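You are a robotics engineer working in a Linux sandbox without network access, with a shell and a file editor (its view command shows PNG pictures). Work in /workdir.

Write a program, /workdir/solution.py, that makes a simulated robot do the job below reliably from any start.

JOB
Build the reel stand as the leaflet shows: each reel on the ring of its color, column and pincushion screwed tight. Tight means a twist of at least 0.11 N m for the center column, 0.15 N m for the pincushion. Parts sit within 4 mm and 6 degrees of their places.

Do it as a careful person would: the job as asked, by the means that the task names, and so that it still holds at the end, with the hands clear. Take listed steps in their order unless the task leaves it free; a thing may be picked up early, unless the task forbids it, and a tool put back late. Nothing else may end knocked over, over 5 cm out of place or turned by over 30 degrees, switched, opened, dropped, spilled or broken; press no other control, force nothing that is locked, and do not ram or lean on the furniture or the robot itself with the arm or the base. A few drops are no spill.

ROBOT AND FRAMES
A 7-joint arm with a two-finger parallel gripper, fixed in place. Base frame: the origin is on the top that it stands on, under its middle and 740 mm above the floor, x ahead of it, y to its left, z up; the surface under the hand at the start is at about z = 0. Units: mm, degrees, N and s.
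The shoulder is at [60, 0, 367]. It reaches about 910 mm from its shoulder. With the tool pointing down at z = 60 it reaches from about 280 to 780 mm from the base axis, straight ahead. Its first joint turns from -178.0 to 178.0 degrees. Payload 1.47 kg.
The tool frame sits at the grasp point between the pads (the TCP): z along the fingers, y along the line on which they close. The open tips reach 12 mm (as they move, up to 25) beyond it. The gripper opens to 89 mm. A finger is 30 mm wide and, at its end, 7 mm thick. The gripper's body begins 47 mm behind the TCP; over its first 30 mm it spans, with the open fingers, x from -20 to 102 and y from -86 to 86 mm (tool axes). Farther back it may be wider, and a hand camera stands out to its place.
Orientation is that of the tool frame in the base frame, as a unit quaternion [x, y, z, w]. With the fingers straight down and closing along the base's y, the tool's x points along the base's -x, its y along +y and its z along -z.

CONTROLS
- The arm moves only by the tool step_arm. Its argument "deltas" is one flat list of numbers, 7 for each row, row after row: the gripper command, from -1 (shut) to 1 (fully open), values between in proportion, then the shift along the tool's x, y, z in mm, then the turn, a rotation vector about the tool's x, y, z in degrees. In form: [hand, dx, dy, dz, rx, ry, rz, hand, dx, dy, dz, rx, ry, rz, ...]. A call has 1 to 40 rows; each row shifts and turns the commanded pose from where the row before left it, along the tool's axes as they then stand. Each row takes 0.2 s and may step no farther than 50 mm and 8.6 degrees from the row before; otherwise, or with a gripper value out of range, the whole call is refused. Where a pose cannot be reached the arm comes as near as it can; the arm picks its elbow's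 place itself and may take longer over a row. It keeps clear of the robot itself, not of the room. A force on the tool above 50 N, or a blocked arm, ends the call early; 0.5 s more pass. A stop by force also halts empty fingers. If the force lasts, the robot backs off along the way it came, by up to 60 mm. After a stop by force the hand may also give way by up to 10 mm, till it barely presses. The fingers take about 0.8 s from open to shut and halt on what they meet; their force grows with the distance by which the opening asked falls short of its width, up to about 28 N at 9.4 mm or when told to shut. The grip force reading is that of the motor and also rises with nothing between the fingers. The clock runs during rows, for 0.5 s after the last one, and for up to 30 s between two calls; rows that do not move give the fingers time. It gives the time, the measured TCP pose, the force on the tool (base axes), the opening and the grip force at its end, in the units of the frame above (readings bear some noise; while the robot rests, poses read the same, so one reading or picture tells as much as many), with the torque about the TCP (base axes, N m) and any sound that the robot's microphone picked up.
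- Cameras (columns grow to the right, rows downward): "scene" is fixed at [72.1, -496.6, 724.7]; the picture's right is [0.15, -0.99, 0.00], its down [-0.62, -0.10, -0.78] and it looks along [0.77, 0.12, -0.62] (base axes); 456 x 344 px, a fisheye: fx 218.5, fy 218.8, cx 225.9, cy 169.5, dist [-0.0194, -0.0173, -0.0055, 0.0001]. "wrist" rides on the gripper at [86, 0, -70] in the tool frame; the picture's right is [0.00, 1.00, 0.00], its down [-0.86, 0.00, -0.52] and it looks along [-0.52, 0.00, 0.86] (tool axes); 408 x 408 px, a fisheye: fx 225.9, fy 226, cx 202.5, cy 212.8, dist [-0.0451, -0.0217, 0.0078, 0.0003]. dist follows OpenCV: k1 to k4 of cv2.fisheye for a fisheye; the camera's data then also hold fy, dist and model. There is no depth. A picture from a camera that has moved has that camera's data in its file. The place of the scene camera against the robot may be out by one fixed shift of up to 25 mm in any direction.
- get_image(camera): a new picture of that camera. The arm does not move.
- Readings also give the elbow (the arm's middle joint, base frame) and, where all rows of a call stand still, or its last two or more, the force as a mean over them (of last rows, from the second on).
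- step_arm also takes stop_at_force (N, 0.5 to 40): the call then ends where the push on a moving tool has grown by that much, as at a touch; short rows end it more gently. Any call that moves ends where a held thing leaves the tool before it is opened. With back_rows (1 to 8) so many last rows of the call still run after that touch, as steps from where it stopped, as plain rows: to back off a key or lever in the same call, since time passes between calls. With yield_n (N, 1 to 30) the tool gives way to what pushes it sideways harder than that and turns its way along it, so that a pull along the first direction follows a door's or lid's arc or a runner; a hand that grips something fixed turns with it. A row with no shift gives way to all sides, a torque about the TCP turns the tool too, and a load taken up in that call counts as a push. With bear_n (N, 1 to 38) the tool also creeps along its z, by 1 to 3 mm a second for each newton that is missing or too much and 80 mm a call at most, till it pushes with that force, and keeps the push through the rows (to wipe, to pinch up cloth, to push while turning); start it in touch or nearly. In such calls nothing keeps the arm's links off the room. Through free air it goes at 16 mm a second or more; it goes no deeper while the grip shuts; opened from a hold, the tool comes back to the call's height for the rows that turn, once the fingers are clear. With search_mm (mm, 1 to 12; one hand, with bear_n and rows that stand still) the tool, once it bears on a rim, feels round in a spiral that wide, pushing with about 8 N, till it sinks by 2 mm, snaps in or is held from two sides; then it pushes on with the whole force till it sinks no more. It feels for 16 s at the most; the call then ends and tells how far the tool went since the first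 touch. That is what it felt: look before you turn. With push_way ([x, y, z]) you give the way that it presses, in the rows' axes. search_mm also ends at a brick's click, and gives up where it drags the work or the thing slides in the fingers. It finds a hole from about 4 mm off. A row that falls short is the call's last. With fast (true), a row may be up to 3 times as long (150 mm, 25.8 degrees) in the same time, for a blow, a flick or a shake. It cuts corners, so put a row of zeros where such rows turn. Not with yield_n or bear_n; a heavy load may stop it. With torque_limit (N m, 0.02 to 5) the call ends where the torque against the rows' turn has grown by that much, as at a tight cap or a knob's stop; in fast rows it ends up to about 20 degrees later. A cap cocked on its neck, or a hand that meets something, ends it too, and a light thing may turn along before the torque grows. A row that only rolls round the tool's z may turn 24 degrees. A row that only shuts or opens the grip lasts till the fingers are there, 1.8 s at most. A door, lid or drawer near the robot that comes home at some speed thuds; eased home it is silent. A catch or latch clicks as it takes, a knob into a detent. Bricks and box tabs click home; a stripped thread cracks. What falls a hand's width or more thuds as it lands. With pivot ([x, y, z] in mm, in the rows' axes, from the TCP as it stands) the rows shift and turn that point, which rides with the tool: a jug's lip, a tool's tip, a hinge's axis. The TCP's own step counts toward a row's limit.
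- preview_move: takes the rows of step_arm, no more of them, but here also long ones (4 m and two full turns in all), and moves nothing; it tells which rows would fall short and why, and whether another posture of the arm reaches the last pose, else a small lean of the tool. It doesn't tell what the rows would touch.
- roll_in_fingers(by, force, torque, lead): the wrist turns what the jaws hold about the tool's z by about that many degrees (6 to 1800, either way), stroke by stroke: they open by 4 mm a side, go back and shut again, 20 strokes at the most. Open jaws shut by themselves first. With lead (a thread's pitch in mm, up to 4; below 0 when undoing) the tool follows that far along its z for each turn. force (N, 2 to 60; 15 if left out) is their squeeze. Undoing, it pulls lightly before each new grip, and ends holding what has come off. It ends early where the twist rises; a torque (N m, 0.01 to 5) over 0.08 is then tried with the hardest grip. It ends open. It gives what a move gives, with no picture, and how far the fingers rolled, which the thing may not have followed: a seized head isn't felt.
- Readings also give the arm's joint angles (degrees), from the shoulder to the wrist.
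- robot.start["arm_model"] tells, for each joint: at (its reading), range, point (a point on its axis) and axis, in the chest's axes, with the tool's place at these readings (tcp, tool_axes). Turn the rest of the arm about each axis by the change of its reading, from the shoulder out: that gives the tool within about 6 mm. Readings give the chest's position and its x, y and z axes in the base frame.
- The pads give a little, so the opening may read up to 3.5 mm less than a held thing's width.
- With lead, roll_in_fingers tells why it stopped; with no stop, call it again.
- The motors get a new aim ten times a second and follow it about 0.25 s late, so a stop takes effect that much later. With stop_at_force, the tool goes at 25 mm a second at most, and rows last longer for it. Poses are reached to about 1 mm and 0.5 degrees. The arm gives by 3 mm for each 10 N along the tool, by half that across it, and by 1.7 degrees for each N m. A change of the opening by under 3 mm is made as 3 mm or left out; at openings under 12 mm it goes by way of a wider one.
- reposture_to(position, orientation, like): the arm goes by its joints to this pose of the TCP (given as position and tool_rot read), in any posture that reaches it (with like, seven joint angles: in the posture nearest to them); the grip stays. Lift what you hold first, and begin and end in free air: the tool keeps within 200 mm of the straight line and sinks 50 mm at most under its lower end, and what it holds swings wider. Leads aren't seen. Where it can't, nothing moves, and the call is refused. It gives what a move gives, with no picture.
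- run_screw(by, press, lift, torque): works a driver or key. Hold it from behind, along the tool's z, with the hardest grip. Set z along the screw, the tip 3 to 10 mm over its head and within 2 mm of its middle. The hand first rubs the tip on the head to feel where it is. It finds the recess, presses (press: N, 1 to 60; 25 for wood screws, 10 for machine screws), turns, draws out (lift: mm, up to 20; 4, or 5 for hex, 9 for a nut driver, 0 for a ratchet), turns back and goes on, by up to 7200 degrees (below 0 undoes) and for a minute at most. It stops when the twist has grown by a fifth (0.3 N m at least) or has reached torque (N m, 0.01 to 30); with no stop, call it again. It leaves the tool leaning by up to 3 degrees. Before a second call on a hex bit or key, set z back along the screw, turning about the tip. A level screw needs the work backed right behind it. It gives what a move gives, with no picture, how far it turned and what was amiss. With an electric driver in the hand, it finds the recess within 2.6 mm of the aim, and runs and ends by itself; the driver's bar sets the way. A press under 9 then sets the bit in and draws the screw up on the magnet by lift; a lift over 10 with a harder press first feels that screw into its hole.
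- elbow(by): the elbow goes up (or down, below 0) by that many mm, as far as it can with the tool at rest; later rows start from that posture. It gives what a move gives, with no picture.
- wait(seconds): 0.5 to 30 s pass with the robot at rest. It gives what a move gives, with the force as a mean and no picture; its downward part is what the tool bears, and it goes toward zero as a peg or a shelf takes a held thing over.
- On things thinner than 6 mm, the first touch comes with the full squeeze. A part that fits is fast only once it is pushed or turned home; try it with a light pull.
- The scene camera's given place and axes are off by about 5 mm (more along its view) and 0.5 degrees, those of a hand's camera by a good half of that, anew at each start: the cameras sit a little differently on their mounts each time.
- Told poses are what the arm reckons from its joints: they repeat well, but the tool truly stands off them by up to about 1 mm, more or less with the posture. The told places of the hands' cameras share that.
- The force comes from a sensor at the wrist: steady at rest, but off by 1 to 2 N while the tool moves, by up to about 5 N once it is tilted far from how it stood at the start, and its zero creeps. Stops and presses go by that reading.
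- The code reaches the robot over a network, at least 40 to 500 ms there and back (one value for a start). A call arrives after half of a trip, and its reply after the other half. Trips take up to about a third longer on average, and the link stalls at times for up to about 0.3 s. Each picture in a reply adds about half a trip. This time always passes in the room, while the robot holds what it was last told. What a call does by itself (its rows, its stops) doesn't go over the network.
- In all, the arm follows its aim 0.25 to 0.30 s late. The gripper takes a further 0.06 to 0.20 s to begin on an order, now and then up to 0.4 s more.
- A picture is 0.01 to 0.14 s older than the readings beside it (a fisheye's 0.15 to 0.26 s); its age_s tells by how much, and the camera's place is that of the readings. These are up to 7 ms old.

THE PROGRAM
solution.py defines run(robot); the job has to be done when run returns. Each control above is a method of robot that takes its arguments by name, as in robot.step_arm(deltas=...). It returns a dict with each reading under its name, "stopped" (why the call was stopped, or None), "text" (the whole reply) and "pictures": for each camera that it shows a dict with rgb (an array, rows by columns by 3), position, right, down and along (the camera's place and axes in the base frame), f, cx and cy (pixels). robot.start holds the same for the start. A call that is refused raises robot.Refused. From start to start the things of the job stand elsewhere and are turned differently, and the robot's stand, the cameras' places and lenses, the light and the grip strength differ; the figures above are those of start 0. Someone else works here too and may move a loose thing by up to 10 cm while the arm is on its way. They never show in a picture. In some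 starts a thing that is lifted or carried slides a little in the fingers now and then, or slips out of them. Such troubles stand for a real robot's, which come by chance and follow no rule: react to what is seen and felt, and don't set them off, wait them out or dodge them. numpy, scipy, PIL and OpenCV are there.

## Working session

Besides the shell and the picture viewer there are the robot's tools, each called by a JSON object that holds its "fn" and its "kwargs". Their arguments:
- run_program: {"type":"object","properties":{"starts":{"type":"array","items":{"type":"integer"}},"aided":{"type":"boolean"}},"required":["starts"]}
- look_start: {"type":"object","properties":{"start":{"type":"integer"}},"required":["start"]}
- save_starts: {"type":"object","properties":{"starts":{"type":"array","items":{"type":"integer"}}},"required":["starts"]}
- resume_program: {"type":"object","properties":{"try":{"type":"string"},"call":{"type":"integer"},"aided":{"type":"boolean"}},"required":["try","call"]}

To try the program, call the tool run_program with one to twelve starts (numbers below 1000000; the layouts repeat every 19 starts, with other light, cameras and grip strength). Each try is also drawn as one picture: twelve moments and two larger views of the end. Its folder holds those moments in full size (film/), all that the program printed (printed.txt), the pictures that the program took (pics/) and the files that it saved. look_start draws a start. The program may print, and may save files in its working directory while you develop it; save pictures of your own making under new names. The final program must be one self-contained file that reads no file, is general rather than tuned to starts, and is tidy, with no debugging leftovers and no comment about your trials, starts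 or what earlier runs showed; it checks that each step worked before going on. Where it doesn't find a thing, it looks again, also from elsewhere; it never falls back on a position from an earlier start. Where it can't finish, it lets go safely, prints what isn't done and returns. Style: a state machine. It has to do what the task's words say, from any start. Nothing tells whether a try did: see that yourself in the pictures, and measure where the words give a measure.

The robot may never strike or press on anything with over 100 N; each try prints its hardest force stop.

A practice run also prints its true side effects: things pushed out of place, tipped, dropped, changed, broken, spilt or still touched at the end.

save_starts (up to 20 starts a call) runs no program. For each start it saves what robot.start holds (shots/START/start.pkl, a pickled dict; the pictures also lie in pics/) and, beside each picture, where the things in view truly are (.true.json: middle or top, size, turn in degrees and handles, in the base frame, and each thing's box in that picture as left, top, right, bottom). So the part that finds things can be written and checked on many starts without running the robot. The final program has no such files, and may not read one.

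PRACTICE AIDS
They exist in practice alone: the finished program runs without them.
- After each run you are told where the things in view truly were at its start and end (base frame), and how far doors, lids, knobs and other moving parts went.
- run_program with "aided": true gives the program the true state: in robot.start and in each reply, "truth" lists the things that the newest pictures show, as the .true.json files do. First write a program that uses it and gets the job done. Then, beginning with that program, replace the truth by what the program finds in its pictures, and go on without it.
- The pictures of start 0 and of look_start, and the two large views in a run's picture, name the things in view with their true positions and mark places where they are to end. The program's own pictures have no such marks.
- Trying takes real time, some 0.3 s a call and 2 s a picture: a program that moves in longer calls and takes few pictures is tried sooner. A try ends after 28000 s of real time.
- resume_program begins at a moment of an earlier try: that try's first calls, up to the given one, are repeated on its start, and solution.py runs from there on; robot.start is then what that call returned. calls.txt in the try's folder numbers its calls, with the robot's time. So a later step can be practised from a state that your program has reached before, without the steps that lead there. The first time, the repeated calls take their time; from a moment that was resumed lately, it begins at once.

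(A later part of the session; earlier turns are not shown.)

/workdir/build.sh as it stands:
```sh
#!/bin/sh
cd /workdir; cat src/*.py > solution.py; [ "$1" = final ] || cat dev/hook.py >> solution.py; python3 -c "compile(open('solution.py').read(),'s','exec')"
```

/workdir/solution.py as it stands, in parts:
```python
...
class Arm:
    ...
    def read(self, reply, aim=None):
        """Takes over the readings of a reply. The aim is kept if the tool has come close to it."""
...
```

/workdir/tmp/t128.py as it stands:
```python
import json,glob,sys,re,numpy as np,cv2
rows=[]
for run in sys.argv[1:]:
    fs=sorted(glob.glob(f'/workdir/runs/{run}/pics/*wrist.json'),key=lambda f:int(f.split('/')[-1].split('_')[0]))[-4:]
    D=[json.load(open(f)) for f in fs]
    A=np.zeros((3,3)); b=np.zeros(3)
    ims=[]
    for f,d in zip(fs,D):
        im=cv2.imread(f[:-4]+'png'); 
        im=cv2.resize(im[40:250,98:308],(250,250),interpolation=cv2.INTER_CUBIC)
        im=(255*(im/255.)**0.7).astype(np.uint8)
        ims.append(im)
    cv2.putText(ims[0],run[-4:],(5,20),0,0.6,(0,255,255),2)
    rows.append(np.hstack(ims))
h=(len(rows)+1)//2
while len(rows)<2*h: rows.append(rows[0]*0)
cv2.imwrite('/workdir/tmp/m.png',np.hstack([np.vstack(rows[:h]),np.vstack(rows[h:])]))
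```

```bash
cd /workdir && sed -n 110,210p src/d_shape.py; sed -n 1,150p src/g_room.py
```

```text
        closest = ((self.middle - points) * rays).sum(1)
        hidden = (length(points + closest[:, None] * rays - self.middle) < reach) & (closest > -reach)
        steps = np.maximum(closest[hidden, None] - reach, 1.0) + np.arange(0, 2 * reach, 3.0)
        hidden[hidden] = (self.gap(points[hidden, None] + steps[..., None] * rays[hidden, None]) < -0.3).any(1)
        return hidden

    def in_sight(self, view, points, others):
        """Which points a view shows, with this body and the others in the way."""
        keep = view.shows(points)
        for body in (self, *others):
            keep[keep] = ~body.hides(points[keep], view.eye)
        return keep

    def outline(self, view, others=()):
        """Points and tangents of the edges that a view should show."""
        points, tangents = (p @ self.frame.T for p in self.shape.outline((view.eye - self.place) @ self.frame))
        keep = self.in_sight(view, points + self.place, others)
        return points[keep] + self.place, tangents[keep]

    def surface(self, view, others=()):
        """Points and tones of the faces that a view should show."""
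        points, normals = self.shape.spots.swapaxes(0, 1) @ self.frame.T
        points = points + self.place
        keep = (unit(view.eye - points) * normals).sum(1) > 0.25
        keep[keep] = self.in_sight(view, points[keep], others)
        return points[keep], self.shape.spot_tones[keep]


class Stand:
    """The foot and the parts on it, seen and moved as one body."""

    def __init__(self, parts):
        self.parts, self.foot, self.shape, self.middle = parts, parts[0], parts[0].shape, parts[0].middle

    def moved(self, shift, spin=np.zeros(3)):
        rotation = turn(spin)
        return Stand([Body(p.shape, self.middle + shift + rotation @ (p.place - self.middle), rotation @ p.frame)
                      for p in self.parts])

    def gather(self, method, view, others):
        found = [method(p, view, [b for b in (*self.parts, *others) if b is not p]) for p in self.parts]
        return [np.concatenate(column) for column in zip(*found)]

    def outline(self, view, others=()):
        return self.gather(Body.outline, view, others)

    def surface(self, view, others=()):
        return self.gather(Body.surface, view, others)


def fit(body, views, slack, others=(), reaches=(5, 3, 2, 2), axes=np.eye(3)):
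    """Shifts and turns a body till its outline lies on the edges in the views. Slack tells how far it may
    well go: three shifts and three turns, along the given axes."""
    start, total, scale = body, np.zeros(6), np.kron(np.eye(2), axes) * slack
    for reach in reaches if views else ():
        rates, offsets, weights = [], [], []
        for view in views:
            points, tangents = body.outline(view, others)
            pixels, normals = view.trace(points, tangents)
            offset, weight = view.nearest_edges(pixels, normals, reach)
            rate = (view.pixel_rates(points) * normals[:, None]).sum(2)
            rates.append(np.hstack([rate, np.radians(np.cross(points - body.middle, rate))]) @ scale)
            offsets.append(offset)
            weights.append(weight)
        rates, offsets, weights, step = np.vstack(rates), np.hstack(offsets), np.hstack(weights), np.zeros(6)
        for width in (reach, reach / 2, reach / 3, reach / 4):
            trust = rates.T * weights / (1 + ((offsets - rates @ step) / width) ** 2)
            step = np.linalg.solve(trust @ rates + np.eye(6), trust @ offsets - total)
        total += step
        body = start.moved(*(scale @ total).reshape(2, 3))
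    return body


def calibrate(foot, views, mount):
    """Finds how the camera sits on its mount, and the foot's pose, from views of the foot from several sides."""
    for reach in (9, 6, 3, 2):
        edges = []
        for view in views:
            points, tangents = foot.outline(view)
            flat = (points[:, 2] > foot.top[2] - 0.5) & (length(points - foot.top) < 70)
            pixels, normals = view.trace(points[flat], tangents[flat])
            offset, weight = view.nearest_edges(pixels, normals, reach)
            edges.append((points[flat] - foot.place, pixels + offset[:, None] * normals, normals * weight[:, None]))

        def misses(x):
            found = [x[:6] / [4, 4, 4, 1, 1, 1]]
            for view, (points, pixels, normals) in zip(views, edges):
                view.remount(x[:6])
                expected = view.pixels(foot.place + [*x[6:8], 0] + points @ turn(x[8] * UP).T)
                found.append(((expected - pixels) * normals).sum(1))
            return np.hstack(found)

        x = least_squares(misses, np.r_[mount, 0, 0, 0], loss="soft_l1", f_scale=reach / 6).x
        mount, foot, error = x[:6], foot.moved([*x[6:8], 0], x[8] * UP), np.median(abs(misses(x)))
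    return mount, foot, error


# ---------------------------------------------------------------- keeping clear

class Box:
    """A block, given by its middle, half of its sides, and its axes."""

    def __init__(self, middle, half, frame=np.eye(3)):
        self.middle, self.half, self.frame = np.array(middle, float), np.array(half, float), frame
        self.reach = length(self.half)

    def gap(self, points):
        over = abs((points - self.middle) @ self.frame) - self.half
        return length(np.maximum(over, 0)) + np.minimum(over.max(-1), 0)

    def hides(self, points, eye):
        start, rays = (eye - self.middle) @ self.frame, (points - eye) @ self.frame + 1e-9
        low, high = (-self.half - start) / rays, (self.half - start) / rays
        return np.maximum(np.minimum(low, high).max(-1), 0) < np.minimum(np.maximum(low, high).min(-1), 1)


PLINTH = Box([-1, 41, 84], [140, 173, 17])      # the slab that is part of the arm's base
MAST = Box([-100, 165, 500], [40, 40, 410])     # the pole on that slab


def lookout(yaw):
    """A posture that looks out over the table, with the arm drawn in as far as the mast lets it."""
    return np.array([yaw, -29, 0, 148, 0, 41, 0]) + ramp(abs(yaw + 56), 38, 50) * np.array([0, -16, 0, 12, 0, 2, 0])


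class Leaflet(Box):
    """The leaning sheet, given by the middle of its front edge and the heading in which it leans."""

    def __init__(self, front, yaw):
        leaning = turn(yaw * UP) @ turn([0, 28.4, 0])
        super().__init__(front + leaning @ [8, 0, 152], [8, 211, 152], leaning)
        self.front, self.yaw = front, yaw

    def moved(self, shift, spin):
        return Leaflet(self.middle + shift + turn(spin) @ (self.front - self.middle), self.yaw + spin[2])

    def hides(self, points, eye):
        """With a margin, so that no strip of paper is left when it is cut out of a picture."""
        return Box(self.middle, self.half + 5, self.frame).hides(points, eye)

    def fitted(self, views):
        leaflet = self
        for _ in range(2):
            leaflet = fit(leaflet, views, [8, 8, 0.01, 0.003, 0.003, 2], reaches=(9, 6, 3, 2))
        return leaflet

    def outline(self, view, others=()):
        signs = [[-1, -1, -1], [-1, 1, -1], [-1, 1, 1], [-1, -1, 1], [-1, -1, -1]]
        corners = self.middle + (self.half * signs) @ self.frame.T
        points = np.linspace(corners[:-1], corners[1:], 32)[1:-1].reshape(-1, 3)
        keep = view.shows(points)
        return points[keep], np.tile(unit(np.diff(corners, axis=0)), (30, 1))[keep]


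def find_leaflet(views, centre):
    """The leaning sheet of the leaflet's size that best fits the paper in the views."""
    plan = floor_plan(centre, 760, 8)
    paper = np.dstack([1.5 * agreement(views, PAPER, plan + h * UP) - agreement(views, TABLE, plan + h * UP)
                       for h in range(0, 241, 40)])
    middle, found = len(plan) // 2, []
    for yaw in np.arange(0, 360, 1.5):
        turned = cv2.warpAffine(paper, cv2.getRotationMatrix2D((middle, middle), -yaw, 1), paper.shape[:2])
        strip, end = cv2.blur(turned, (51, 1)), cv2.blur(turned, (5, 1))
        sheet = np.mean([np.roll(strip[..., k], -max(3 * k, 2), 0) for k in (0, *range(7))], 0)
        front = np.mean([np.roll(strip[..., 0], k, 0) for k in (1, 3)], 0)
        sides = np.mean([np.roll(end[..., k], (-3 * k, side), (0, 1)) for k in range(4) for side in (-29, 29)], 0)
        score = sheet - 2 * np.maximum(0.3 - sheet, 0) - 0.2 * front - 0.24 * sides
        i, j = np.unravel_index(score.argmax(), score.shape)
        edge = plan[middle, middle] + turn(yaw * UP) @ [8 * (i - middle), 8 * (j - middle), 0]
        found.append((score[i, j], edge, yaw))
    return Leaflet(*max(found, key=lambda f: f[0])[1:]).fitted(views)


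class Ground:
    """Where the table is bare, as the views around a centre show it."""

    def __init__(self, views, centre):
        plan = floor_plan(centre, 600, 10)
        self.corner = plan[0, 0]
        self.bare = (blur(agreement(views, TABLE, plan), 0.7) > 0.55).astype(np.float32)
        self.spots = plan[::2, ::2][cv2.erode(self.bare, np.ones((9, 9)), borderValue=0)[::2, ::2] > 0]

    def height(self, points):
        """The height that the ground may have under these points."""
        return 12 * (1 - sample(self.bare, (points - self.corner)[..., 1::-1] / 10))

    def shun(self, place):
        """Nothing is to be put down around this place any more."""
        self.spots = self.spots[length(self.spots - place * [1, 1, 0]) > 70]


def clearance(points, things, pads=0.0):
    """For each set of padded points, its least distance from the things, up to 30."""
    gaps = np.full(points.shape[:-1], 200.0)
    for thing in things:
        near = ((points - thing.middle) ** 2).sum(-1) < (thing.reach + 60) ** 2
        gaps[near] = np.minimum(gaps[near], thing.gap(points[near]))
    return np.minimum((gaps - pads).min(-1), 30)


def hand_points(opening, held=None):
    """Points on the hand and on what it holds, in the tool frame, and a padding for each."""
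    parts = [block_points(block, 6 if k in (0, 1, 4, 5) else 15) for k, block in enumerate(hand_blocks(opening))]
    pads = [np.full(len(part), 0.0 if k in (0, 1, 4, 5) else 5.0) for k, part in enumerate(parts)]
    if held:
        parts.append(held.place + held.shape.rims[:, 0] @ held.frame.T)
        pads.append(np.zeros(len(parts[-1])))
    return np.vstack(parts), np.hstack(pads)


def between_pads(held):
    """A body (tool frame) as the closing fingers leave it: centred between the pads and flat against them."""
    flat = held.axis * [1, 0, 1]
    return held.moved(-held.middle * [0, 1, 0], unit(np.cross(held.axis, flat)) * angle(held.axis, flat))


def posed(points, places, frames):
    """Points of the tool frame in the base frame, for each pose of the hand."""
    return places[:, None] + points @ frames.swapaxes(1, 2)


def over_poses(measure, points, places, frames):
    """A measure of such points for each of many poses, taken in batches that need little memory."""
    batches = np.array_split(np.arange(len(places)), len(places) // 100 + 1)
    return np.hstack([measure(posed(points, places[batch], frames[batch])) for batch in batches])


def clutter(views, points):
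    """For each set of points, how much the views doubt that the table is bare under the lowest ones."""
    low, doubt = points[..., 2] < 8, np.zeros(points.shape[:-1])
    doubt[low] = ramp(agreement(views, TABLE, points[low] * [1, 1, 0] + 4 * UP), 0.5, 0.2)
    return doubt.max(-1)


def tip_heights(places, frames, opening):
    """The height of the lowest corner of the finger tips, for each pose of the hand."""
    tips = np.vstack([block_points(block, 30) for block in hand_blocks(opening)[[0, 4]]])
    return posed(tips, places, frames)[..., 2].min(1)


FIT, STAND_UP, SHIFT = range(3)             # what a part is picked up for
OVERTURNED = 110                            # a part tilted more than this is laid on its side first


class Grasp:
    """A pose of the hand at a body. Lean is the angle between the two, held the body in the tool frame."""
```

```bash
cd /workdir && python3 tmp/t61.py; awk 'length>120{print FILENAME":"FNR": "$0}' src/*.py; ./build.sh final && python3 -c "import ast;ast.parse(open('solution.py').read())" && wc solution.py && tail -3 solution.py; grep -n "open(\|pickle\|truth\|DROPS" solution.py; cp -r src tmp/src_068; cp solution.py tmp/solution_068.py
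```

```text
unused arg outline others
  1996  13897 109158 solution.py

def run(robot):
    Job(robot).run()
```

{"fn": "run_program", "kwargs": {"starts": [1023,1024,1025,1026,1027,1028,1029,1030,1031,1032,1033,1037]}}

```text
start 1023: the program ran to its end; ended at 1630 s after 890 calls; force stops 0; side effects: none; picture: runs/068_start1023/film.png
truly, at the start (base frame, mm): cotton reel middle [232.0, 499.0, 31.0], turned 123.0 degrees; brass rod middle [330.0, 510.0, 52.0], turned 90.0 degrees; cotton reel middle [210.0, 386.0, 17.0], turned 172.0 degrees; brass rod middle [330.0, 460.0, 52.0], turned 90.0 degrees; cotton reel middle [257.0, 640.0, 23.0], turned 167.0 degrees; top plate middle [293.0, -3.0, 26.0], turned -88.0 degrees; thimble middle [220.0, 45.0, 19.0], turned 92.0 degrees; center column middle [377.0, -7.0, 21.0], turned -148.0 degrees; pincushion middle [245.0, 111.0, 31.0], turned 92.0 degrees; stand leaflet middle [567.0, 49.0, 133.0], turned -91.0 degrees; top parts board middle [292.0, 42.0, 9.0], turned -88.0 degrees
truly, at the end (base frame, mm): brass rod middle [260.0, 244.0, 54.0], turned 21.0 degrees; cotton reel middle [258.0, 314.0, 49.0], turned -106.0 degrees; cotton reel middle [260.0, 244.0, 49.0], turned -162.0 degrees; top plate middle [279.0, 280.0, 95.0], turned -91.0 degrees; thimble middle [214.0, 281.0, 37.0], turned -148.0 degrees; pincushion middle [280.0, 280.0, 127.0], turned 54.0 degrees; stand foot middle [280.0, 280.0, 21.0], turned -90.0 degrees; top parts board middle [292.0, 42.0, 9.0], turned -88.0 degrees; reel board middle [290.0, 510.0, 16.0], turned -90.0 degrees; stand leaflet middle [567.0, 49.0, 133.0], turned -91.0 degrees
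centre column: in place, 1.4 mm and 0.3 degrees off, tightened with 0.36 N m
rod for the green reel: in place, 0.1 mm and 0.3 degrees off
rod for the red reel: in place, 0.4 mm and 3.1 degrees off
rod for the blue reel: in place, 0.1 mm and 0.1 degrees off
green reel: in place, 1.4 mm and 1.0 degrees off
red reel: in place, 0.7 mm and 0.7 degrees off
blue reel: in place, 0.9 mm and 0.7 degrees off
thimble: in place, 1.0 mm and 0.1 degrees off
top plate: in place, 1.0 mm and 0.3 degrees off
pincushion: in place, 0.2 mm and 0.1 degrees off, tightened with 0.34 N m
The reel stand is built.

start 1024: the program ran to its end; ended at 2042 s after 1206 calls; force stops 0; side effects: none; picture: runs/068_start1024/film.png
truly, at the start (base frame, mm): brass rod middle [637.0, 141.0, 52.0], turned 36.0 degrees; cotton reel middle [541.0, 191.0, 31.0], turned 71.0 degrees; brass rod middle [597.0, 111.0, 52.0], turned 36.0 degrees; cotton reel middle [691.0, 173.0, 27.0], turned 65.0 degrees; brass rod middle [557.0, 82.0, 52.0], turned 36.0 degrees; cotton reel middle [530.0, 266.0, 23.0], turned 151.0 degrees; top plate middle [196.0, -206.0, 26.0], turned -145.0 degrees; thimble middle [196.0, -119.0, 19.0], turned 35.0 degrees; center column middle [294.0, -239.0, 21.0], turned 30.0 degrees; pincushion middle [264.0, -103.0, 31.0], turned 35.0 degrees; stand foot middle [396.0, 0.0, 21.0], turned -135.0 degrees; reel board middle [573.0, 143.0, 16.0], turned -144.0 degrees
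truly, at the end (base frame, mm): brass rod middle [406.0, 40.0, 54.0], turned -153.0 degrees; cotton reel middle [406.0, 41.0, 49.0], turned -129.0 degrees; cotton reel middle [424.0, -28.0, 49.0], turned -97.0 degrees; cotton reel middle [355.0, -9.0, 49.0], turned 72.0 degrees; top plate middle [395.0, 1.0, 95.0], turned -135.0 degrees; thimble middle [349.0, 47.0, 37.0], turned -168.0 degrees; center column middle [395.0, 0.0, 71.0], turned -130.0 degrees; pincushion middle [395.0, 0.0, 127.0], turned 13.0 degrees; stand foot middle [395.0, 0.0, 21.0], turned -135.0 degrees; reel board middle [567.0, 139.0, 16.0], turned -129.0 degrees; top parts board middle [233.0, -180.0, 9.0], turned -145.0 degrees; stand leaflet middle [397.0, -378.0, 133.0], turned -132.0 degrees; small neck band middle [741.0, 104.0, 2.0], its own corners [[660.0, 73.0, 1.0], [706.0, 25.0, 1.0], [709.0, 24.0, 2.0], [661.0, 70.0, 3.0]], 56% lying open
centre column: the fingers missed it
centre column: the fingers missed it
centre column: in place, 1.0 mm and 0.4 degrees off, tightened with 0.37 N m
rod for the green reel: in place, 0.1 mm and 3.7 degrees off
rod for the red reel: in place, 0.1 mm and 0.4 degrees off
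rod for the blue reel: it touched too early
rod for the blue reel: in place, 0.1 mm and 3.5 degrees off
green reel: in place, 1.1 mm and 1.5 degrees off
red reel: in place, 0.6 mm and 0.2 degrees off
blue reel: in place, 1.1 mm and 0.7 degrees off
thimble: in place, 1.8 mm and 0.1 degrees off
top plate: in place, 0.9 mm and 0.2 degrees off
pincushion: in place, 0.7 mm and 0.4 degrees off, tightened with 0.28 N m
The reel stand is built.

start 1025: the program ran to its end; ended at 1168 s after 741 calls; force stops 0; side effects: none; picture: runs/068_start1025/film.png
truly, at the start (base frame, mm): cotton reel middle [621.0, -226.0, 31.0], turned -75.0 degrees; brass rod middle [629.0, -337.0, 52.0], turned 6.0 degrees; cotton reel middle [511.0, -336.0, 23.0], turned -88.0 degrees; brass rod middle [579.0, -342.0, 52.0], turned 6.0 degrees; cotton reel middle [708.0, -278.0, 31.0], turned -140.0 degrees; top plate middle [94.0, -315.0, 26.0], turned -176.0 degrees; thimble middle [139.0, -240.0, 19.0], turned 4.0 degrees; center column middle [183.0, -367.0, 21.0], turned 4.0 degrees; pincushion middle [206.0, -263.0, 31.0], turned 4.0 degrees; stand foot middle [380.0, -280.0, 21.0], turned 180.0 degrees; reel board middle [625.0, -297.0, 16.0], turned -174.0 degrees
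truly, at the end (base frame, mm): cotton reel middle [415.0, -258.0, 49.0], turned 62.0 degrees; cotton reel middle [343.0, -260.0, 49.0], turned -80.0 degrees; top plate middle [380.0, -280.0, 95.0], turned 177.0 degrees; thimble middle [379.0, -215.0, 37.0], turned 125.0 degrees; center column middle [379.0, -280.0, 71.0], turned 179.0 degrees; pincushion middle [379.0, -280.0, 127.0], turned 13.0 degrees; stand foot middle [379.0, -280.0, 21.0], turned 180.0 degrees; top parts board middle [139.0, -312.0, 9.0], turned -176.0 degrees; reel board middle [625.0, -297.0, 16.0], turned -174.0 degrees; stand leaflet middle [113.0, -554.0, 133.0], turned -177.0 degrees
centre column: in place, 1.7 mm and 0.1 degrees off, tightened with 0.37 N m
rod for the green reel: in place, 0.2 mm and 0.2 degrees off
rod for the red reel: in place, 0.1 mm and 0.1 degrees off
rod for the blue reel: in place, 0.0 mm and 3.2 degrees off
green reel: in place, 1.5 mm and 1.2 degrees off
red reel: in place, 1.3 mm and 0.5 degrees off
blue reel: in place, 0.5 mm and 0.9 degrees off
thimble: in place, 1.2 mm and 0.1 degrees off
top plate: in place, 1.4 mm and 0.3 degrees off
pincushion: in place, 0.3 mm and 0.6 degrees off, tightened with 0.49 N m
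The reel stand is built.

start 1026: the program ran to its end; ended at 1291 s after 745 calls; force stops 0; side effects: none; picture: runs/068_start1026/film.png
truly, at the start (base frame, mm): cotton reel middle [260.0, -130.0, 31.0], turned 16.0 degrees; cotton reel middle [267.0, -272.0, 31.0], turned -14.0 degrees; brass rod middle [334.0, -234.0, 52.0], turned 91.0 degrees; cotton reel middle [166.0, -140.0, 23.0], turned 74.0 degrees; top plate middle [288.0, -709.0, 26.0], turned -95.0 degrees; thimble middle [220.0, -653.0, 19.0], turned 85.0 degrees; center column middle [406.0, -541.0, 13.0], turned 12.0 degrees; pincushion middle [253.0, -590.0, 31.0], turned 85.0 degrees; stand foot middle [280.0, -420.0, 21.0], turned -90.0 degrees
truly, at the end (base frame, mm): cotton reel middle [322.0, -418.0, 49.0], turned -7.0 degrees; brass rod middle [322.0, -418.0, 54.0], turned -138.0 degrees; cotton reel middle [261.0, -456.0, 49.0], turned -10.0 degrees; top plate middle [281.0, -420.0, 95.0], turned -90.0 degrees; pincushion middle [280.0, -420.0, 127.0], turned 97.0 degrees; stand foot middle [280.0, -420.0, 21.0], turned -90.0 degrees; stand leaflet middle [522.0, -605.0, 133.0], turned -92.0 degrees; top parts board middle [292.0, -664.0, 9.0], turned -95.0 degrees; reel board middle [293.0, -185.0, 16.0], turned -89.0 degrees
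centre column: in place, 0.5 mm and 0.3 degrees off, tightened with 0.28 N m
rod for the green reel: in place, 0.1 mm and 0.1 degrees off
rod for the red reel: in place, 0.1 mm and 0.0 degrees off
rod for the blue reel: in place, 0.1 mm and 0.2 degrees off
green reel: in place, 2.6 mm and 1.5 degrees off
red reel: in place, 1.0 mm and 0.5 degrees off
blue reel: in place, 1.5 mm and 0.8 degrees off
thimble: in place, 1.4 mm and 0.2 degrees off
top plate: in place, 0.9 mm and 0.2 degrees off
pincushion: in place, 0.4 mm and 0.5 degrees off, tightened with 0.29 N m
The reel stand is built.

start 1027: the program ran to its end; ended at 1348 s after 749 calls; force stops 0; side effects: none; picture: runs/068_start1027/film.png
truly, at the start (base frame, mm): brass rod middle [700.0, 233.0, 52.0], turned 45.0 degrees; cotton reel middle [641.0, 364.0, 23.0], turned 175.0 degrees; brass rod middle [665.0, 198.0, 52.0], turned 45.0 degrees; cotton reel middle [754.0, 211.0, 23.0], turned -109.0 degrees; brass rod middle [629.0, 163.0, 52.0], turned 45.0 degrees; cotton reel middle [707.0, 319.0, 27.0], turned 179.0 degrees; top plate middle [280.0, -124.0, 26.0], turned -126.0 degrees; thimble middle [251.0, -41.0, 19.0], turned 54.0 degrees; center column middle [363.0, -216.0, 13.0], turned 138.0 degrees; pincushion middle [311.0, -4.0, 31.0], turned 54.0 degrees; stand leaflet middle [466.0, -309.0, 133.0], turned -136.0 degrees; top parts board middle [307.0, -87.0, 9.0], turned -126.0 degrees; orange shorts middle [57.0, -261.0, 42.0], its own corners (two of the hem, then the upper outer ends) [[42.0, -208.0, 1.0], [7.0, -292.0, 1.0], [66.0, -306.0, 4.0], [101.0, -270.0, 1.0]], the middle of its top edge [123.0, -300.0, 2.0], 19% lying open; stand foot middle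 [467.0, 71.0, 21.0], turned -135.0 degrees
truly, at the end (base frame, mm): cotton reel middle [475.0, 110.0, 49.0], turned 109.0 degrees; cotton reel middle [496.0, 43.0, 49.0], turned 66.0 degrees; brass rod middle [496.0, 43.0, 54.0], turned -87.0 degrees; cotton reel middle [426.0, 59.0, 49.0], turned 155.0 degrees; top plate middle [466.0, 71.0, 95.0], turned -135.0 degrees; thimble middle [420.0, 116.0, 37.0], turned 161.0 degrees; pincushion middle [466.0, 71.0, 127.0], turned 46.0 degrees; stand foot middle [466.0, 71.0, 21.0], turned -135.0 degrees; top parts board middle [307.0, -87.0, 9.0], turned -126.0 degrees; reel board middle [636.0, 226.0, 16.0], turned -135.0 degrees; stand leaflet middle [466.0, -309.0, 133.0], turned -136.0 degrees; small neck band middle [812.0, 175.0, 2.0], its own corners [[731.0, 143.0, 1.0], [777.0, 96.0, 1.0], [779.0, 95.0, 2.0], [732.0, 141.0, 3.0]], 56% lying open
centre column: in place, 1.1 mm and 0.5 degrees off, tightened with 0.36 N m
rod for the green reel: in place, 0.1 mm and 0.1 degrees off
rod for the red reel: in place, 0.1 mm and 2.3 degrees off
rod for the blue reel: in place, 0.1 mm and 5.0 degrees off
green reel: in place, 0.6 mm and 1.5 degrees off
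red reel: in place, 0.5 mm and 0.2 degrees off
blue reel: in place, 1.4 mm and 0.3 degrees off
thimble: in place, 1.8 mm and 0.2 degrees off
top plate: in place, 0.5 mm and 0.6 degrees off
pincushion: in place, 0.4 mm and 0.2 degrees off, tightened with 0.51 N m
The reel stand is built.

start 1028: the program ran to its end; ended at 1387 s after 944 calls; force stops 0; side effects: none; picture: runs/068_start1028/film.png
truly, at the start (base frame, mm): brass rod middle [523.0, 127.0, 52.0], turned 45.0 degrees; cotton reel middle [513.0, 246.0, 23.0], turned 37.0 degrees; brass rod middle [488.0, 92.0, 52.0], turned 45.0 degrees; cotton reel middle [318.0, 102.0, 23.0], turned 134.0 degrees; brass rod middle [453.0, 56.0, 52.0], turned 45.0 degrees; cotton reel middle [572.0, 203.0, 23.0], turned 173.0 degrees; top plate middle [105.0, -245.0, 26.0], turned -132.0 degrees; thimble middle [86.0, -159.0, 19.0], turned 48.0 degrees; center column middle [241.0, -294.0, 13.0], turned 126.0 degrees; pincushion middle [150.0, -129.0, 31.0], turned 48.0 degrees; stand leaflet middle [307.0, -398.0, 133.0], turned -131.0 degrees; top parts board middle [136.0, -211.0, 9.0], turned -132.0 degrees; stand foot middle [290.0, -35.0, 21.0], turned -135.0 degrees
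truly, at the end (base frame, mm): cotton reel middle [299.0, 5.0, 49.0], turned 100.0 degrees; brass rod middle [300.0, 5.0, 54.0], turned 113.0 degrees; cotton reel middle [320.0, -64.0, 49.0], turned 30.0 degrees; cotton reel middle [251.0, -47.0, 49.0], turned 154.0 degrees; top plate middle [290.0, -35.0, 95.0], turned -16.0 degrees; thimble middle [244.0, 11.0, 37.0], turned -106.0 degrees; center column middle [290.0, -35.0, 71.0], turned 124.0 degrees; pincushion middle [290.0, -35.0, 127.0], turned -21.0 degrees; stand foot middle [290.0, -35.0, 21.0], turned -135.0 degrees; reel board middle [460.0, 120.0, 16.0], turned -135.0 degrees; top parts board middle [136.0, -211.0, 9.0], turned -132.0 degrees; small neck band middle [635.0, 69.0, 2.0], its own corners [[554.0, 37.0, 1.0], [600.0, -10.0, 1.0], [603.0, -11.0, 2.0], [555.0, 35.0, 3.0]], 56% lying open; stand leaflet middle [307.0, -398.0, 133.0], turned -131.0 degrees
centre column: in place, 1.0 mm and 0.4 degrees off, tightened with 0.36 N m
rod for the green reel: in place, 0.2 mm and 0.2 degrees off
rod for the red reel: in place, 0.2 mm and 0.1 degrees off
rod for the blue reel: in place, 0.1 mm and 0.1 degrees off
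green reel: in place, 0.4 mm and 0.5 degrees off
red reel: in place, 1.1 mm and 0.3 degrees off
blue reel: in place, 0.9 mm and 0.9 degrees off
thimble: in place, 1.2 mm and 0.1 degrees off
top plate: in place, 0.9 mm and 0.6 degrees off
pincushion: in place, 1.1 mm and 0.3 degrees off, tightened with 0.45 N m
The reel stand is built.

start 1029: the program ran to its end; ended at 1615 s after 947 calls; force stops 0; side effects: none; picture: runs/068_start1029/film.png
truly, at the start (base frame, mm): brass rod middle [615.0, 187.0, 52.0], turned 41.0 degrees; cotton reel middle [460.0, 271.0, 23.0], turned 23.0 degrees; brass rod middle [578.0, 154.0, 52.0], turned 41.0 degrees; cotton reel middle [508.0, 155.0, 31.0], turned -27.0 degrees; brass rod middle [540.0, 121.0, 52.0], turned 41.0 degrees; cotton reel middle [506.0, 337.0, 23.0], turned 56.0 degrees; top plate middle [173.0, -180.0, 26.0], turned -135.0 degrees; thimble middle [158.0, -94.0, 19.0], turned 45.0 degrees; center column middle [321.0, -119.0, 21.0], turned 174.0 degrees; pincushion middle [223.0, -67.0, 31.0], turned 45.0 degrees; stand foot middle [361.0, 35.0, 21.0], turned -135.0 degrees; reel board middle [551.0, 184.0, 16.0], turned -139.0 degrees
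truly, at the end (base frame, mm): cotton reel middle [371.0, 74.0, 49.0], turned 159.0 degrees; cotton reel middle [321.0, 24.0, 49.0], turned -46.0 degrees; top plate middle [360.0, 34.0, 95.0], turned -134.0 degrees; thimble middle [313.0, 81.0, 37.0], turned 180.0 degrees; pincushion middle [360.0, 35.0, 127.0], turned -20.0 degrees; stand foot middle [360.0, 35.0, 21.0], turned -135.0 degrees; reel board middle [551.0, 184.0, 16.0], turned -139.0 degrees; top parts board middle [205.0, -148.0, 9.0], turned -135.0 degrees; stand leaflet middle [432.0, -287.0, 133.0], turned -140.0 degrees; small neck band middle [705.0, 139.0, 2.0], its own corners [[625.0, 108.0, 1.0], [671.0, 61.0, 1.0], [673.0, 60.0, 2.0], [626.0, 106.0, 3.0]], 56% lying open
centre column: in place, 0.8 mm and 0.2 degrees off, tightened with 0.37 N m
rod for the green reel: in place, 0.1 mm and 2.6 degrees off
rod for the red reel: in place, 0.1 mm and 0.2 degrees off
rod for the blue reel: in place, 0.1 mm and 0.2 degrees off
green reel: in place, 1.6 mm and 1.1 degrees off
red reel: in place, 0.5 mm and 0.4 degrees off
blue reel: in place, 0.4 mm and 0.2 degrees off
thimble: in place, 1.5 mm and 0.1 degrees off
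top plate: in place, 0.5 mm and 0.4 degrees off
pincushion: it has moved
pincushion: in place, 0.9 mm and 0.6 degrees off, tightened with 0.28 N m
The reel stand is built.

start 1030: the program ran to its end; ended at 1411 s after 759 calls; force stops 0; side effects: none; picture: runs/068_start1030/film.png
truly, at the start (base frame, mm): brass rod middle [618.0, -338.0, 52.0], turned -1.0 degrees; cotton reel middle [601.0, -181.0, 23.0], turned 60.0 degrees; brass rod middle [568.0, -337.0, 52.0], turned -1.0 degrees; cotton reel middle [456.0, -268.0, 23.0], turned -23.0 degrees; brass rod middle [518.0, -337.0, 52.0], turned -1.0 degrees; cotton reel middle [693.0, -283.0, 17.0], turned 98.0 degrees; top plate middle [56.0, -296.0, 26.0], turned -178.0 degrees; thimble middle [104.0, -223.0, 19.0], turned 2.0 degrees; center column middle [158.0, -410.0, 13.0], turned -63.0 degrees; pincushion middle [170.0, -248.0, 31.0], turned 2.0 degrees; stand foot middle [330.0, -280.0, 21.0], turned 180.0 degrees; reel board middle [569.0, -297.0, 16.0], turned 179.0 degrees; stand leaflet middle [125.0, -539.0, 133.0], turned -180.0 degrees; small neck band middle [647.0, -450.0, 2.0], its own corners [[568.0, -415.0, 1.0], [567.0, -481.0, 1.0], [568.0, -484.0, 2.0], [568.0, -418.0, 3.0]], 56% lying open; top parts board middle [101.0, -295.0, 9.0], turned -178.0 degrees
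truly, at the end (base frame, mm): cotton reel middle [365.0, -258.0, 49.0], turned -173.0 degrees; brass rod middle [365.0, -257.0, 54.0], turned 164.0 degrees; cotton reel middle [294.0, -259.0, 49.0], turned -129.0 degrees; top plate middle [329.0, -278.0, 95.0], turned -60.0 degrees; thimble middle [331.0, -212.0, 37.0], turned 114.0 degrees; center column middle [330.0, -279.0, 71.0], turned -84.0 degrees; pincushion middle [330.0, -279.0, 127.0], turned -45.0 degrees; stand foot middle [330.0, -279.0, 21.0], turned 179.0 degrees; reel board middle [568.0, -297.0, 16.0], turned 179.0 degrees; top parts board middle [101.0, -295.0, 9.0], turned -178.0 degrees; stand leaflet middle [125.0, -539.0, 133.0], turned -180.0 degrees; small neck band middle [647.0, -450.0, 2.0], its own corners [[568.0, -415.0, 1.0], [567.0, -481.0, 1.0], [568.0, -484.0, 2.0], [568.0, -418.0, 3.0]], 56% lying open
centre column: in place, 0.7 mm and 0.3 degrees off, tightened with 0.31 N m
rod for the green reel: in place, 0.2 mm and 0.1 degrees off
rod for the red reel: in place, 0.2 mm and 3.7 degrees off
rod for the blue reel: in place, 0.2 mm and 0.2 degrees off
green reel: in place, 1.5 mm and 1.3 degrees off
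red reel: in place, 1.6 mm and 0.3 degrees off
blue reel: in place, 0.2 mm and 0.2 degrees off
thimble: in place, 0.8 mm and 0.3 degrees off
top plate: in place, 0.7 mm and 0.4 degrees off
pincushion: in place, 0.9 mm and 0.3 degrees off, tightened with 0.46 N m
The reel stand is built.

start 1031: the program ran to its end; ended at 1858 s after 1106 calls; force stops 0; side effects: none; picture: runs/068_start1031/film.png
truly, at the start (base frame, mm): brass rod middle [559.0, 92.0, 52.0], turned 45.0 degrees; cotton reel middle [418.0, 141.0, 27.0], turned 162.0 degrees; brass rod middle [523.0, 56.0, 52.0], turned 45.0 degrees; cotton reel middle [625.0, 46.0, 19.0], turned -127.0 degrees; brass rod middle [488.0, 21.0, 52.0], turned 45.0 degrees; cotton reel middle [585.0, 188.0, 23.0], turned 85.0 degrees; top plate middle [138.0, -286.0, 26.0], turned -135.0 degrees; thimble middle [122.0, -200.0, 19.0], turned 45.0 degrees; center column middle [231.0, -381.0, 13.0], turned -70.0 degrees; pincushion middle [187.0, -173.0, 31.0], turned 45.0 degrees; reel board middle [495.0, 85.0, 16.0], turned -135.0 degrees; stand foot middle [325.0, -71.0, 21.0], turned -135.0 degrees; small neck band middle [671.0, 33.0, 2.0], its own corners [[590.0, 2.0, 1.0], [636.0, -46.0, 1.0], [639.0, -47.0, 2.0], [591.0, -1.0, 3.0]], 56% lying open; grey cardigan middle [674.0, 328.0, 28.0], its own corners (two of the hem, then the upper outer ends) [[733.0, 375.0, 3.0], [668.0, 222.0, 3.0], [635.0, 290.0, 5.0], [636.0, 369.0, 2.0]], the middle of its top edge [735.0, 307.0, 2.0], 16% lying open
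truly, at the end (base frame, mm): brass rod middle [285.0, -83.0, 54.0], turned -7.0 degrees; cotton reel middle [334.0, -31.0, 49.0], turned 22.0 degrees; cotton reel middle [355.0, -99.0, 49.0], turned 18.0 degrees; cotton reel middle [285.0, -83.0, 49.0], turned 172.0 degrees; top plate middle [325.0, -70.0, 95.0], turned -14.0 degrees; thimble middle [279.0, -23.0, 37.0], turned -115.0 degrees; pincushion middle [325.0, -71.0, 127.0], turned 68.0 degrees; stand foot middle [325.0, -71.0, 21.0], turned -135.0 degrees; reel board middle [495.0, 85.0, 16.0], turned -135.0 degrees; top parts board middle [170.0, -255.0, 9.0], turned -135.0 degrees; stand leaflet middle [340.0, -437.0, 133.0], turned -135.0 degrees; small neck band middle [671.0, 33.0, 2.0], its own corners [[590.0, 1.0, 1.0], [636.0, -46.0, 1.0], [639.0, -47.0, 2.0], [591.0, -1.0, 3.0]], 55% lying open
centre column: in place, 1.4 mm and 0.2 degrees off, tightened with 0.34 N m
rod for the green reel: in place, 0.1 mm and 0.2 degrees off
rod for the red reel: in place, 0.0 mm and 0.3 degrees off
rod for the blue reel: in place, 0.2 mm and 0.2 degrees off
green reel: in place, 1.1 mm and 0.5 degrees off
red reel: the arm was stopped (the held thing left the tool; the commanded pose is now the measured one)
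red reel: no clear way for the arm
red reel: in place, 1.3 mm and 0.6 degrees off
blue reel: in place, 0.5 mm and 0.5 degrees off
thimble: no clear way for the arm
thimble: no clear way for the arm
thimble: in place, 2.5 mm and 0.0 degrees off
top plate: in place, 0.5 mm and 0.2 degrees off
pincushion: in place, 0.8 mm and 0.4 degrees off, tightened with 0.51 N m
The reel stand is built.

start 1032: the program ran to its end; ended at 1380 s after 756 calls; force stops 0; side effects: none; picture: runs/068_start1032/film.png
truly, at the start (base frame, mm): brass rod middle [660.0, -330.0, 52.0], turned 0.0 degrees; cotton reel middle [748.0, -171.0, 23.0], turned 149.0 degrees; brass rod middle [610.0, -330.0, 52.0], turned 0.0 degrees; cotton reel middle [527.0, -196.0, 23.0], turned 165.0 degrees; brass rod middle [560.0, -330.0, 52.0], turned 0.0 degrees; cotton reel middle [748.0, -276.0, 23.0], turned -179.0 degrees; top plate middle [92.0, -287.0, 26.0], turned 179.0 degrees; thimble middle [142.0, -216.0, 19.0], turned -1.0 degrees; center column middle [221.0, -413.0, 13.0], turned -74.0 degrees; pincushion middle [207.0, -243.0, 31.0], turned -1.0 degrees; stand leaflet middle [194.0, -556.0, 133.0], turned 177.0 degrees; top parts board middle [137.0, -287.0, 9.0], turned 179.0 degrees; stand foot middle [380.0, -280.0, 21.0], turned 180.0 degrees
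truly, at the end (base frame, mm): cotton reel middle [414.0, -259.0, 49.0], turned -90.0 degrees; cotton reel middle [344.0, -260.0, 49.0], turned 173.0 degrees; top plate middle [380.0, -280.0, 95.0], turned 179.0 degrees; thimble middle [380.0, -215.0, 37.0], turned 115.0 degrees; center column middle [380.0, -280.0, 71.0], turned 106.0 degrees; pincushion middle [380.0, -280.0, 127.0], turned 10.0 degrees; stand foot middle [380.0, -280.0, 21.0], turned 180.0 degrees; top parts board middle [137.0, -287.0, 9.0], turned 179.0 degrees; reel board middle [610.0, -290.0, 16.0], turned 180.0 degrees; stand leaflet middle [194.0, -556.0, 133.0], turned 177.0 degrees
centre column: in place, 1.3 mm and 0.1 degrees off, tightened with 0.32 N m
rod for the green reel: in place, 0.1 mm and 0.2 degrees off
rod for the red reel: in place, 0.1 mm and 0.3 degrees off
rod for the blue reel: in place, 0.2 mm and 0.3 degrees off
green reel: in place, 1.6 mm and 1.2 degrees off
red reel: in place, 1.0 mm and 0.5 degrees off
blue reel: in place, 1.4 mm and 0.7 degrees off
thimble: in place, 0.5 mm and 0.2 degrees off
top plate: in place, 0.9 mm and 0.2 degrees off
pincushion: in place, 0.4 mm and 0.2 degrees off, tightened with 0.50 N m
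The reel stand is built.

start 1033: the program ran to its end; ended at 1423 s after 822 calls; force stops 0; side effects: none; picture: runs/068_start1033/film.png
truly, at the start (base frame, mm): brass rod middle [638.0, 157.0, 52.0], turned 49.0 degrees; cotton reel middle [492.0, 226.0, 23.0], turned 15.0 degrees; brass rod middle [605.0, 120.0, 52.0], turned 49.0 degrees; cotton reel middle [444.0, 94.0, 27.0], turned -108.0 degrees; brass rod middle [572.0, 82.0, 52.0], turned 49.0 degrees; cotton reel middle [557.0, 309.0, 23.0], turned 83.0 degrees; top plate middle [209.0, -216.0, 26.0], turned -135.0 degrees; thimble middle [193.0, -129.0, 19.0], turned 45.0 degrees; center column middle [259.0, -302.0, 20.0], turned -126.0 degrees; pincushion middle [258.0, -103.0, 31.0], turned 45.0 degrees; stand foot middle [396.0, 0.0, 21.0], turned -135.0 degrees; reel board middle [575.0, 146.0, 16.0], turned -131.0 degrees; stand leaflet middle [439.0, -342.0, 133.0], turned -133.0 degrees; small neck band middle [741.0, 104.0, 2.0], its own corners [[660.0, 73.0, 1.0], [706.0, 25.0, 1.0], [709.0, 24.0, 2.0], [661.0, 70.0, 3.0]], 56% lying open
truly, at the end (base frame, mm): cotton reel middle [407.0, 39.0, 49.0], turned 144.0 degrees; top plate middle [396.0, 0.0, 95.0], turned -135.0 degrees; thimble middle [349.0, 46.0, 37.0], turned 157.0 degrees; pincushion middle [395.0, 0.0, 127.0], turned 15.0 degrees; stand foot middle [395.0, 0.0, 21.0], turned -135.0 degrees; reel board middle [575.0, 146.0, 16.0], turned -131.0 degrees; top parts board middle [240.0, -184.0, 9.0], turned -135.0 degrees; stand leaflet middle [439.0, -342.0, 133.0], turned -133.0 degrees; small neck band middle [741.0, 104.0, 2.0], its own corners [[660.0, 73.0, 1.0], [706.0, 25.0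, 1.0], [709.0, 24.0, 2.0], [661.0, 70.0, 3.0]], 56% lying open
centre column: the arm was stopped (the arm was blocked; the commanded pose is now the measured one)
centre column: the arm was stopped (the arm was blocked; the commanded pose is now the measured one)
centre column: in place, 1.5 mm and 0.2 degrees off, tightened with 0.31 N m
rod for the green reel: in place, 0.1 mm and 0.3 degrees off
rod for the red reel: in place, 0.2 mm and 0.4 degrees off
rod for the blue reel: in place, 0.1 mm and 0.3 degrees off
green reel: in place, 0.5 mm and 0.5 degrees off
red reel: in place, 0.7 mm and 0.5 degrees off
blue reel: in place, 0.8 mm and 0.6 degrees off
thimble: in place, 1.6 mm and 0.1 degrees off
top plate: in place, 0.6 mm and 0.4 degrees off
pincushion: in place, 0.4 mm and 0.1 degrees off, tightened with 0.31 N m
The reel stand is built.

start 1037: the program ran to its end; ended at 1748 s after 921 calls; force stops 0; side effects: none; picture: runs/068_start1037/film.png
truly, at the start (base frame, mm): brass rod middle [594.0, 198.0, 52.0], turned 45.0 degrees; cotton reel middle [511.0, 185.0, 31.0], turned 62.0 degrees; brass rod middle [559.0, 162.0, 52.0], turned 45.0 degrees; cotton reel middle [681.0, 168.0, 19.0], turned -108.0 degrees; brass rod middle [523.0, 127.0, 52.0], turned 45.0 degrees; cotton reel middle [469.0, 266.0, 26.0], turned 178.0 degrees; top plate middle [180.0, -173.0, 26.0], turned -127.0 degrees; thimble middle [153.0, -89.0, 19.0], turned 53.0 degrees; center column middle [215.0, -265.0, 21.0], turned 172.0 degrees; pincushion middle [214.0, -54.0, 31.0], turned 53.0 degrees; stand foot middle [361.0, 35.0, 21.0], turned -135.0 degrees; reel board middle [530.0, 191.0, 16.0], turned -135.0 degrees
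truly, at the end (base frame, mm): cotton reel middle [371.0, 75.0, 49.0], turned -175.0 degrees; brass rod middle [371.0, 74.0, 54.0], turned -152.0 degrees; cotton reel middle [388.0, 7.0, 49.0], turned 132.0 degrees; cotton reel middle [320.0, 25.0, 49.0], turned 81.0 degrees; top plate middle [359.0, 36.0, 95.0], turned -135.0 degrees; thimble middle [313.0, 83.0, 37.0], turned 160.0 degrees; pincushion middle [360.0, 35.0, 127.0], turned -15.0 degrees; stand foot middle [360.0, 35.0, 21.0], turned -135.0 degrees; reel board middle [530.0, 191.0, 16.0], turned -135.0 degrees; top parts board middle [207.0, -137.0, 9.0], turned -127.0 degrees; stand leaflet middle [364.0, -331.0, 133.0], turned -137.0 degrees; small neck band middle [709.0, 142.0, 2.0], its own corners [[626.0, 117.0, 1.0], [669.0, 66.0, 1.0], [671.0, 65.0, 2.0], [627.0, 115.0, 3.0]], 57% lying open
centre column: in place, 0.5 mm and 0.4 degrees off, tightened with 0.30 N m
rod for the green reel: in place, 0.1 mm and 0.2 degrees off
rod for the red reel: in place, 0.0 mm and 0.3 degrees off
rod for the blue reel: in place, 0.1 mm and 0.1 degrees off
green reel: in place, 1.2 mm and 0.6 degrees off
red reel: in place, 0.5 mm and 0.5 degrees off
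blue reel: in place, 1.0 mm and 1.0 degrees off
thimble: in place, 2.2 mm and 0.1 degrees off
top plate: in place, 0.6 mm and 0.5 degrees off
pincushion: in place, 1.0 mm and 0.2 degrees off, tightened with 0.42 N m
The reel stand is built.
```

```bash
cd /workdir && cmp solution.py tmp/solution_068.py && cmp solution.py runs/068_start1033/solution.py && echo same && python3 tmp/t128.py $(cd runs; ls -d 068_*) && cp tmp/m.png tmp/end068.png; head -150 runs/068_start1033/calls.txt | awk '{printf "%s:%s:%s ", $1,$2,substr($4,1,4)}'
```

```text
same
1:0.9:step 2:1.1:get_ 3:2.9:repo 4:4.3:repo 5:5.5:repo 6:6.5:step 7:6.7:get_ 8:8.2:repo 9:9.5:repo 10:10.5:step 11:10.7:get_ 12:12.4:repo 13:13.8:repo 14:15.3:repo 15:16.8:repo 16:18.4:repo 17:19.4:step 18:19.6:get_ 19:21.3:repo 20:22.2:step 21:22.4:get_ 22:25.7:repo 23:28.0:repo 24:29.7:step 25:30.0:get_ 26:32.9:repo 27:33.8:step 28:34.1:get_ 29:37.0:repo 30:38.0:step 31:38.2:get_ 32:40.9:repo 33:43.4:repo 34:44.4:step 35:44.6:get_ 36:46.0:repo 37:48.3:repo 38:49.3:repo 39:50.3:step 40:50.5:get_ 41:52.9:repo 42:54.3:repo 43:55.3:step 44:55.5:get_ 45:58.0:repo 46:59.0:step 47:59.2:get_ 48:61.8:repo 49:62.8:step 50:63.0:get_ 51:65.4:repo 52:66.3:step 53:66.5:get_ 54:69.5:repo 55:72.0:repo 56:73.7:step 57:73.9:get_ 58:77.0:repo 59:78.0:step 60:78.2:get_ 61:80.8:repo 62:81.8:step 63:82.0:get_ 64:94.9:repo 65:97.5:repo 66:98.5:step 67:98.7:get_ 68:102.4:repo 69:103.3:step 70:103.6:get_ 71:106.4:repo 72:108.8:repo 73:109.8:step 74:110.0:get_ 75:134.2:step 76:135.4:step 77:136.7:repo 78:138.3:repo 79:140.1:repo 80:141.1:repo 81:144.1:step 82:145.1:step 83:145.3:get_ 84:148.6:step 85:150.0:step 86:151.1:step 87:152.7:step 88:153.6:step 89:153.8:get_ 90:155.8:repo 91:158.4:repo 92:160.1:repo 93:161.8:repo 94:162.9:repo 95:165.9:step 96:166.8:step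 97:167.1:get_ 98:168.2:step 99:173.0:step 100:173.9:step 101:175.3:step 102:176.5:step 103:178.3:step 104:179.6:step 105:181.2:step 106:182.3:step 107:184.0:repo 108:185.5:repo 109:186.4:step 110:186.6:get_ 111:189.1:repo 112:190.1:step 113:190.5:get_ 114:194.2:repo 115:195.1:step 116:195.4:get_ 117:204.2:step 118:205.5:step 119:206.6:repo 120:207.9:repo 121:208.9:repo 122:211.1:step 123:212.1:step 124:212.3:get_ 125:215.7:step 126:217.0:step 127:218.1:step 128:219.7:step 129:221.0:repo 130:222.8:repo 131:224.6:repo 132:225.6:repo 133:227.3:step 134:228.2:step 135:228.5:get_ 136:230.8:step 137:231.8:step 138:232.0:get_ 139:233.2:step 140:236.6:step 141:237.5:step 142:237.8:get_ 143:238.9:step 144:240.1:step 145:241.3:step 146:242.2:step 147:244.2:step 148:245.3:step 149:248.4:step 150:249.6:step 
```

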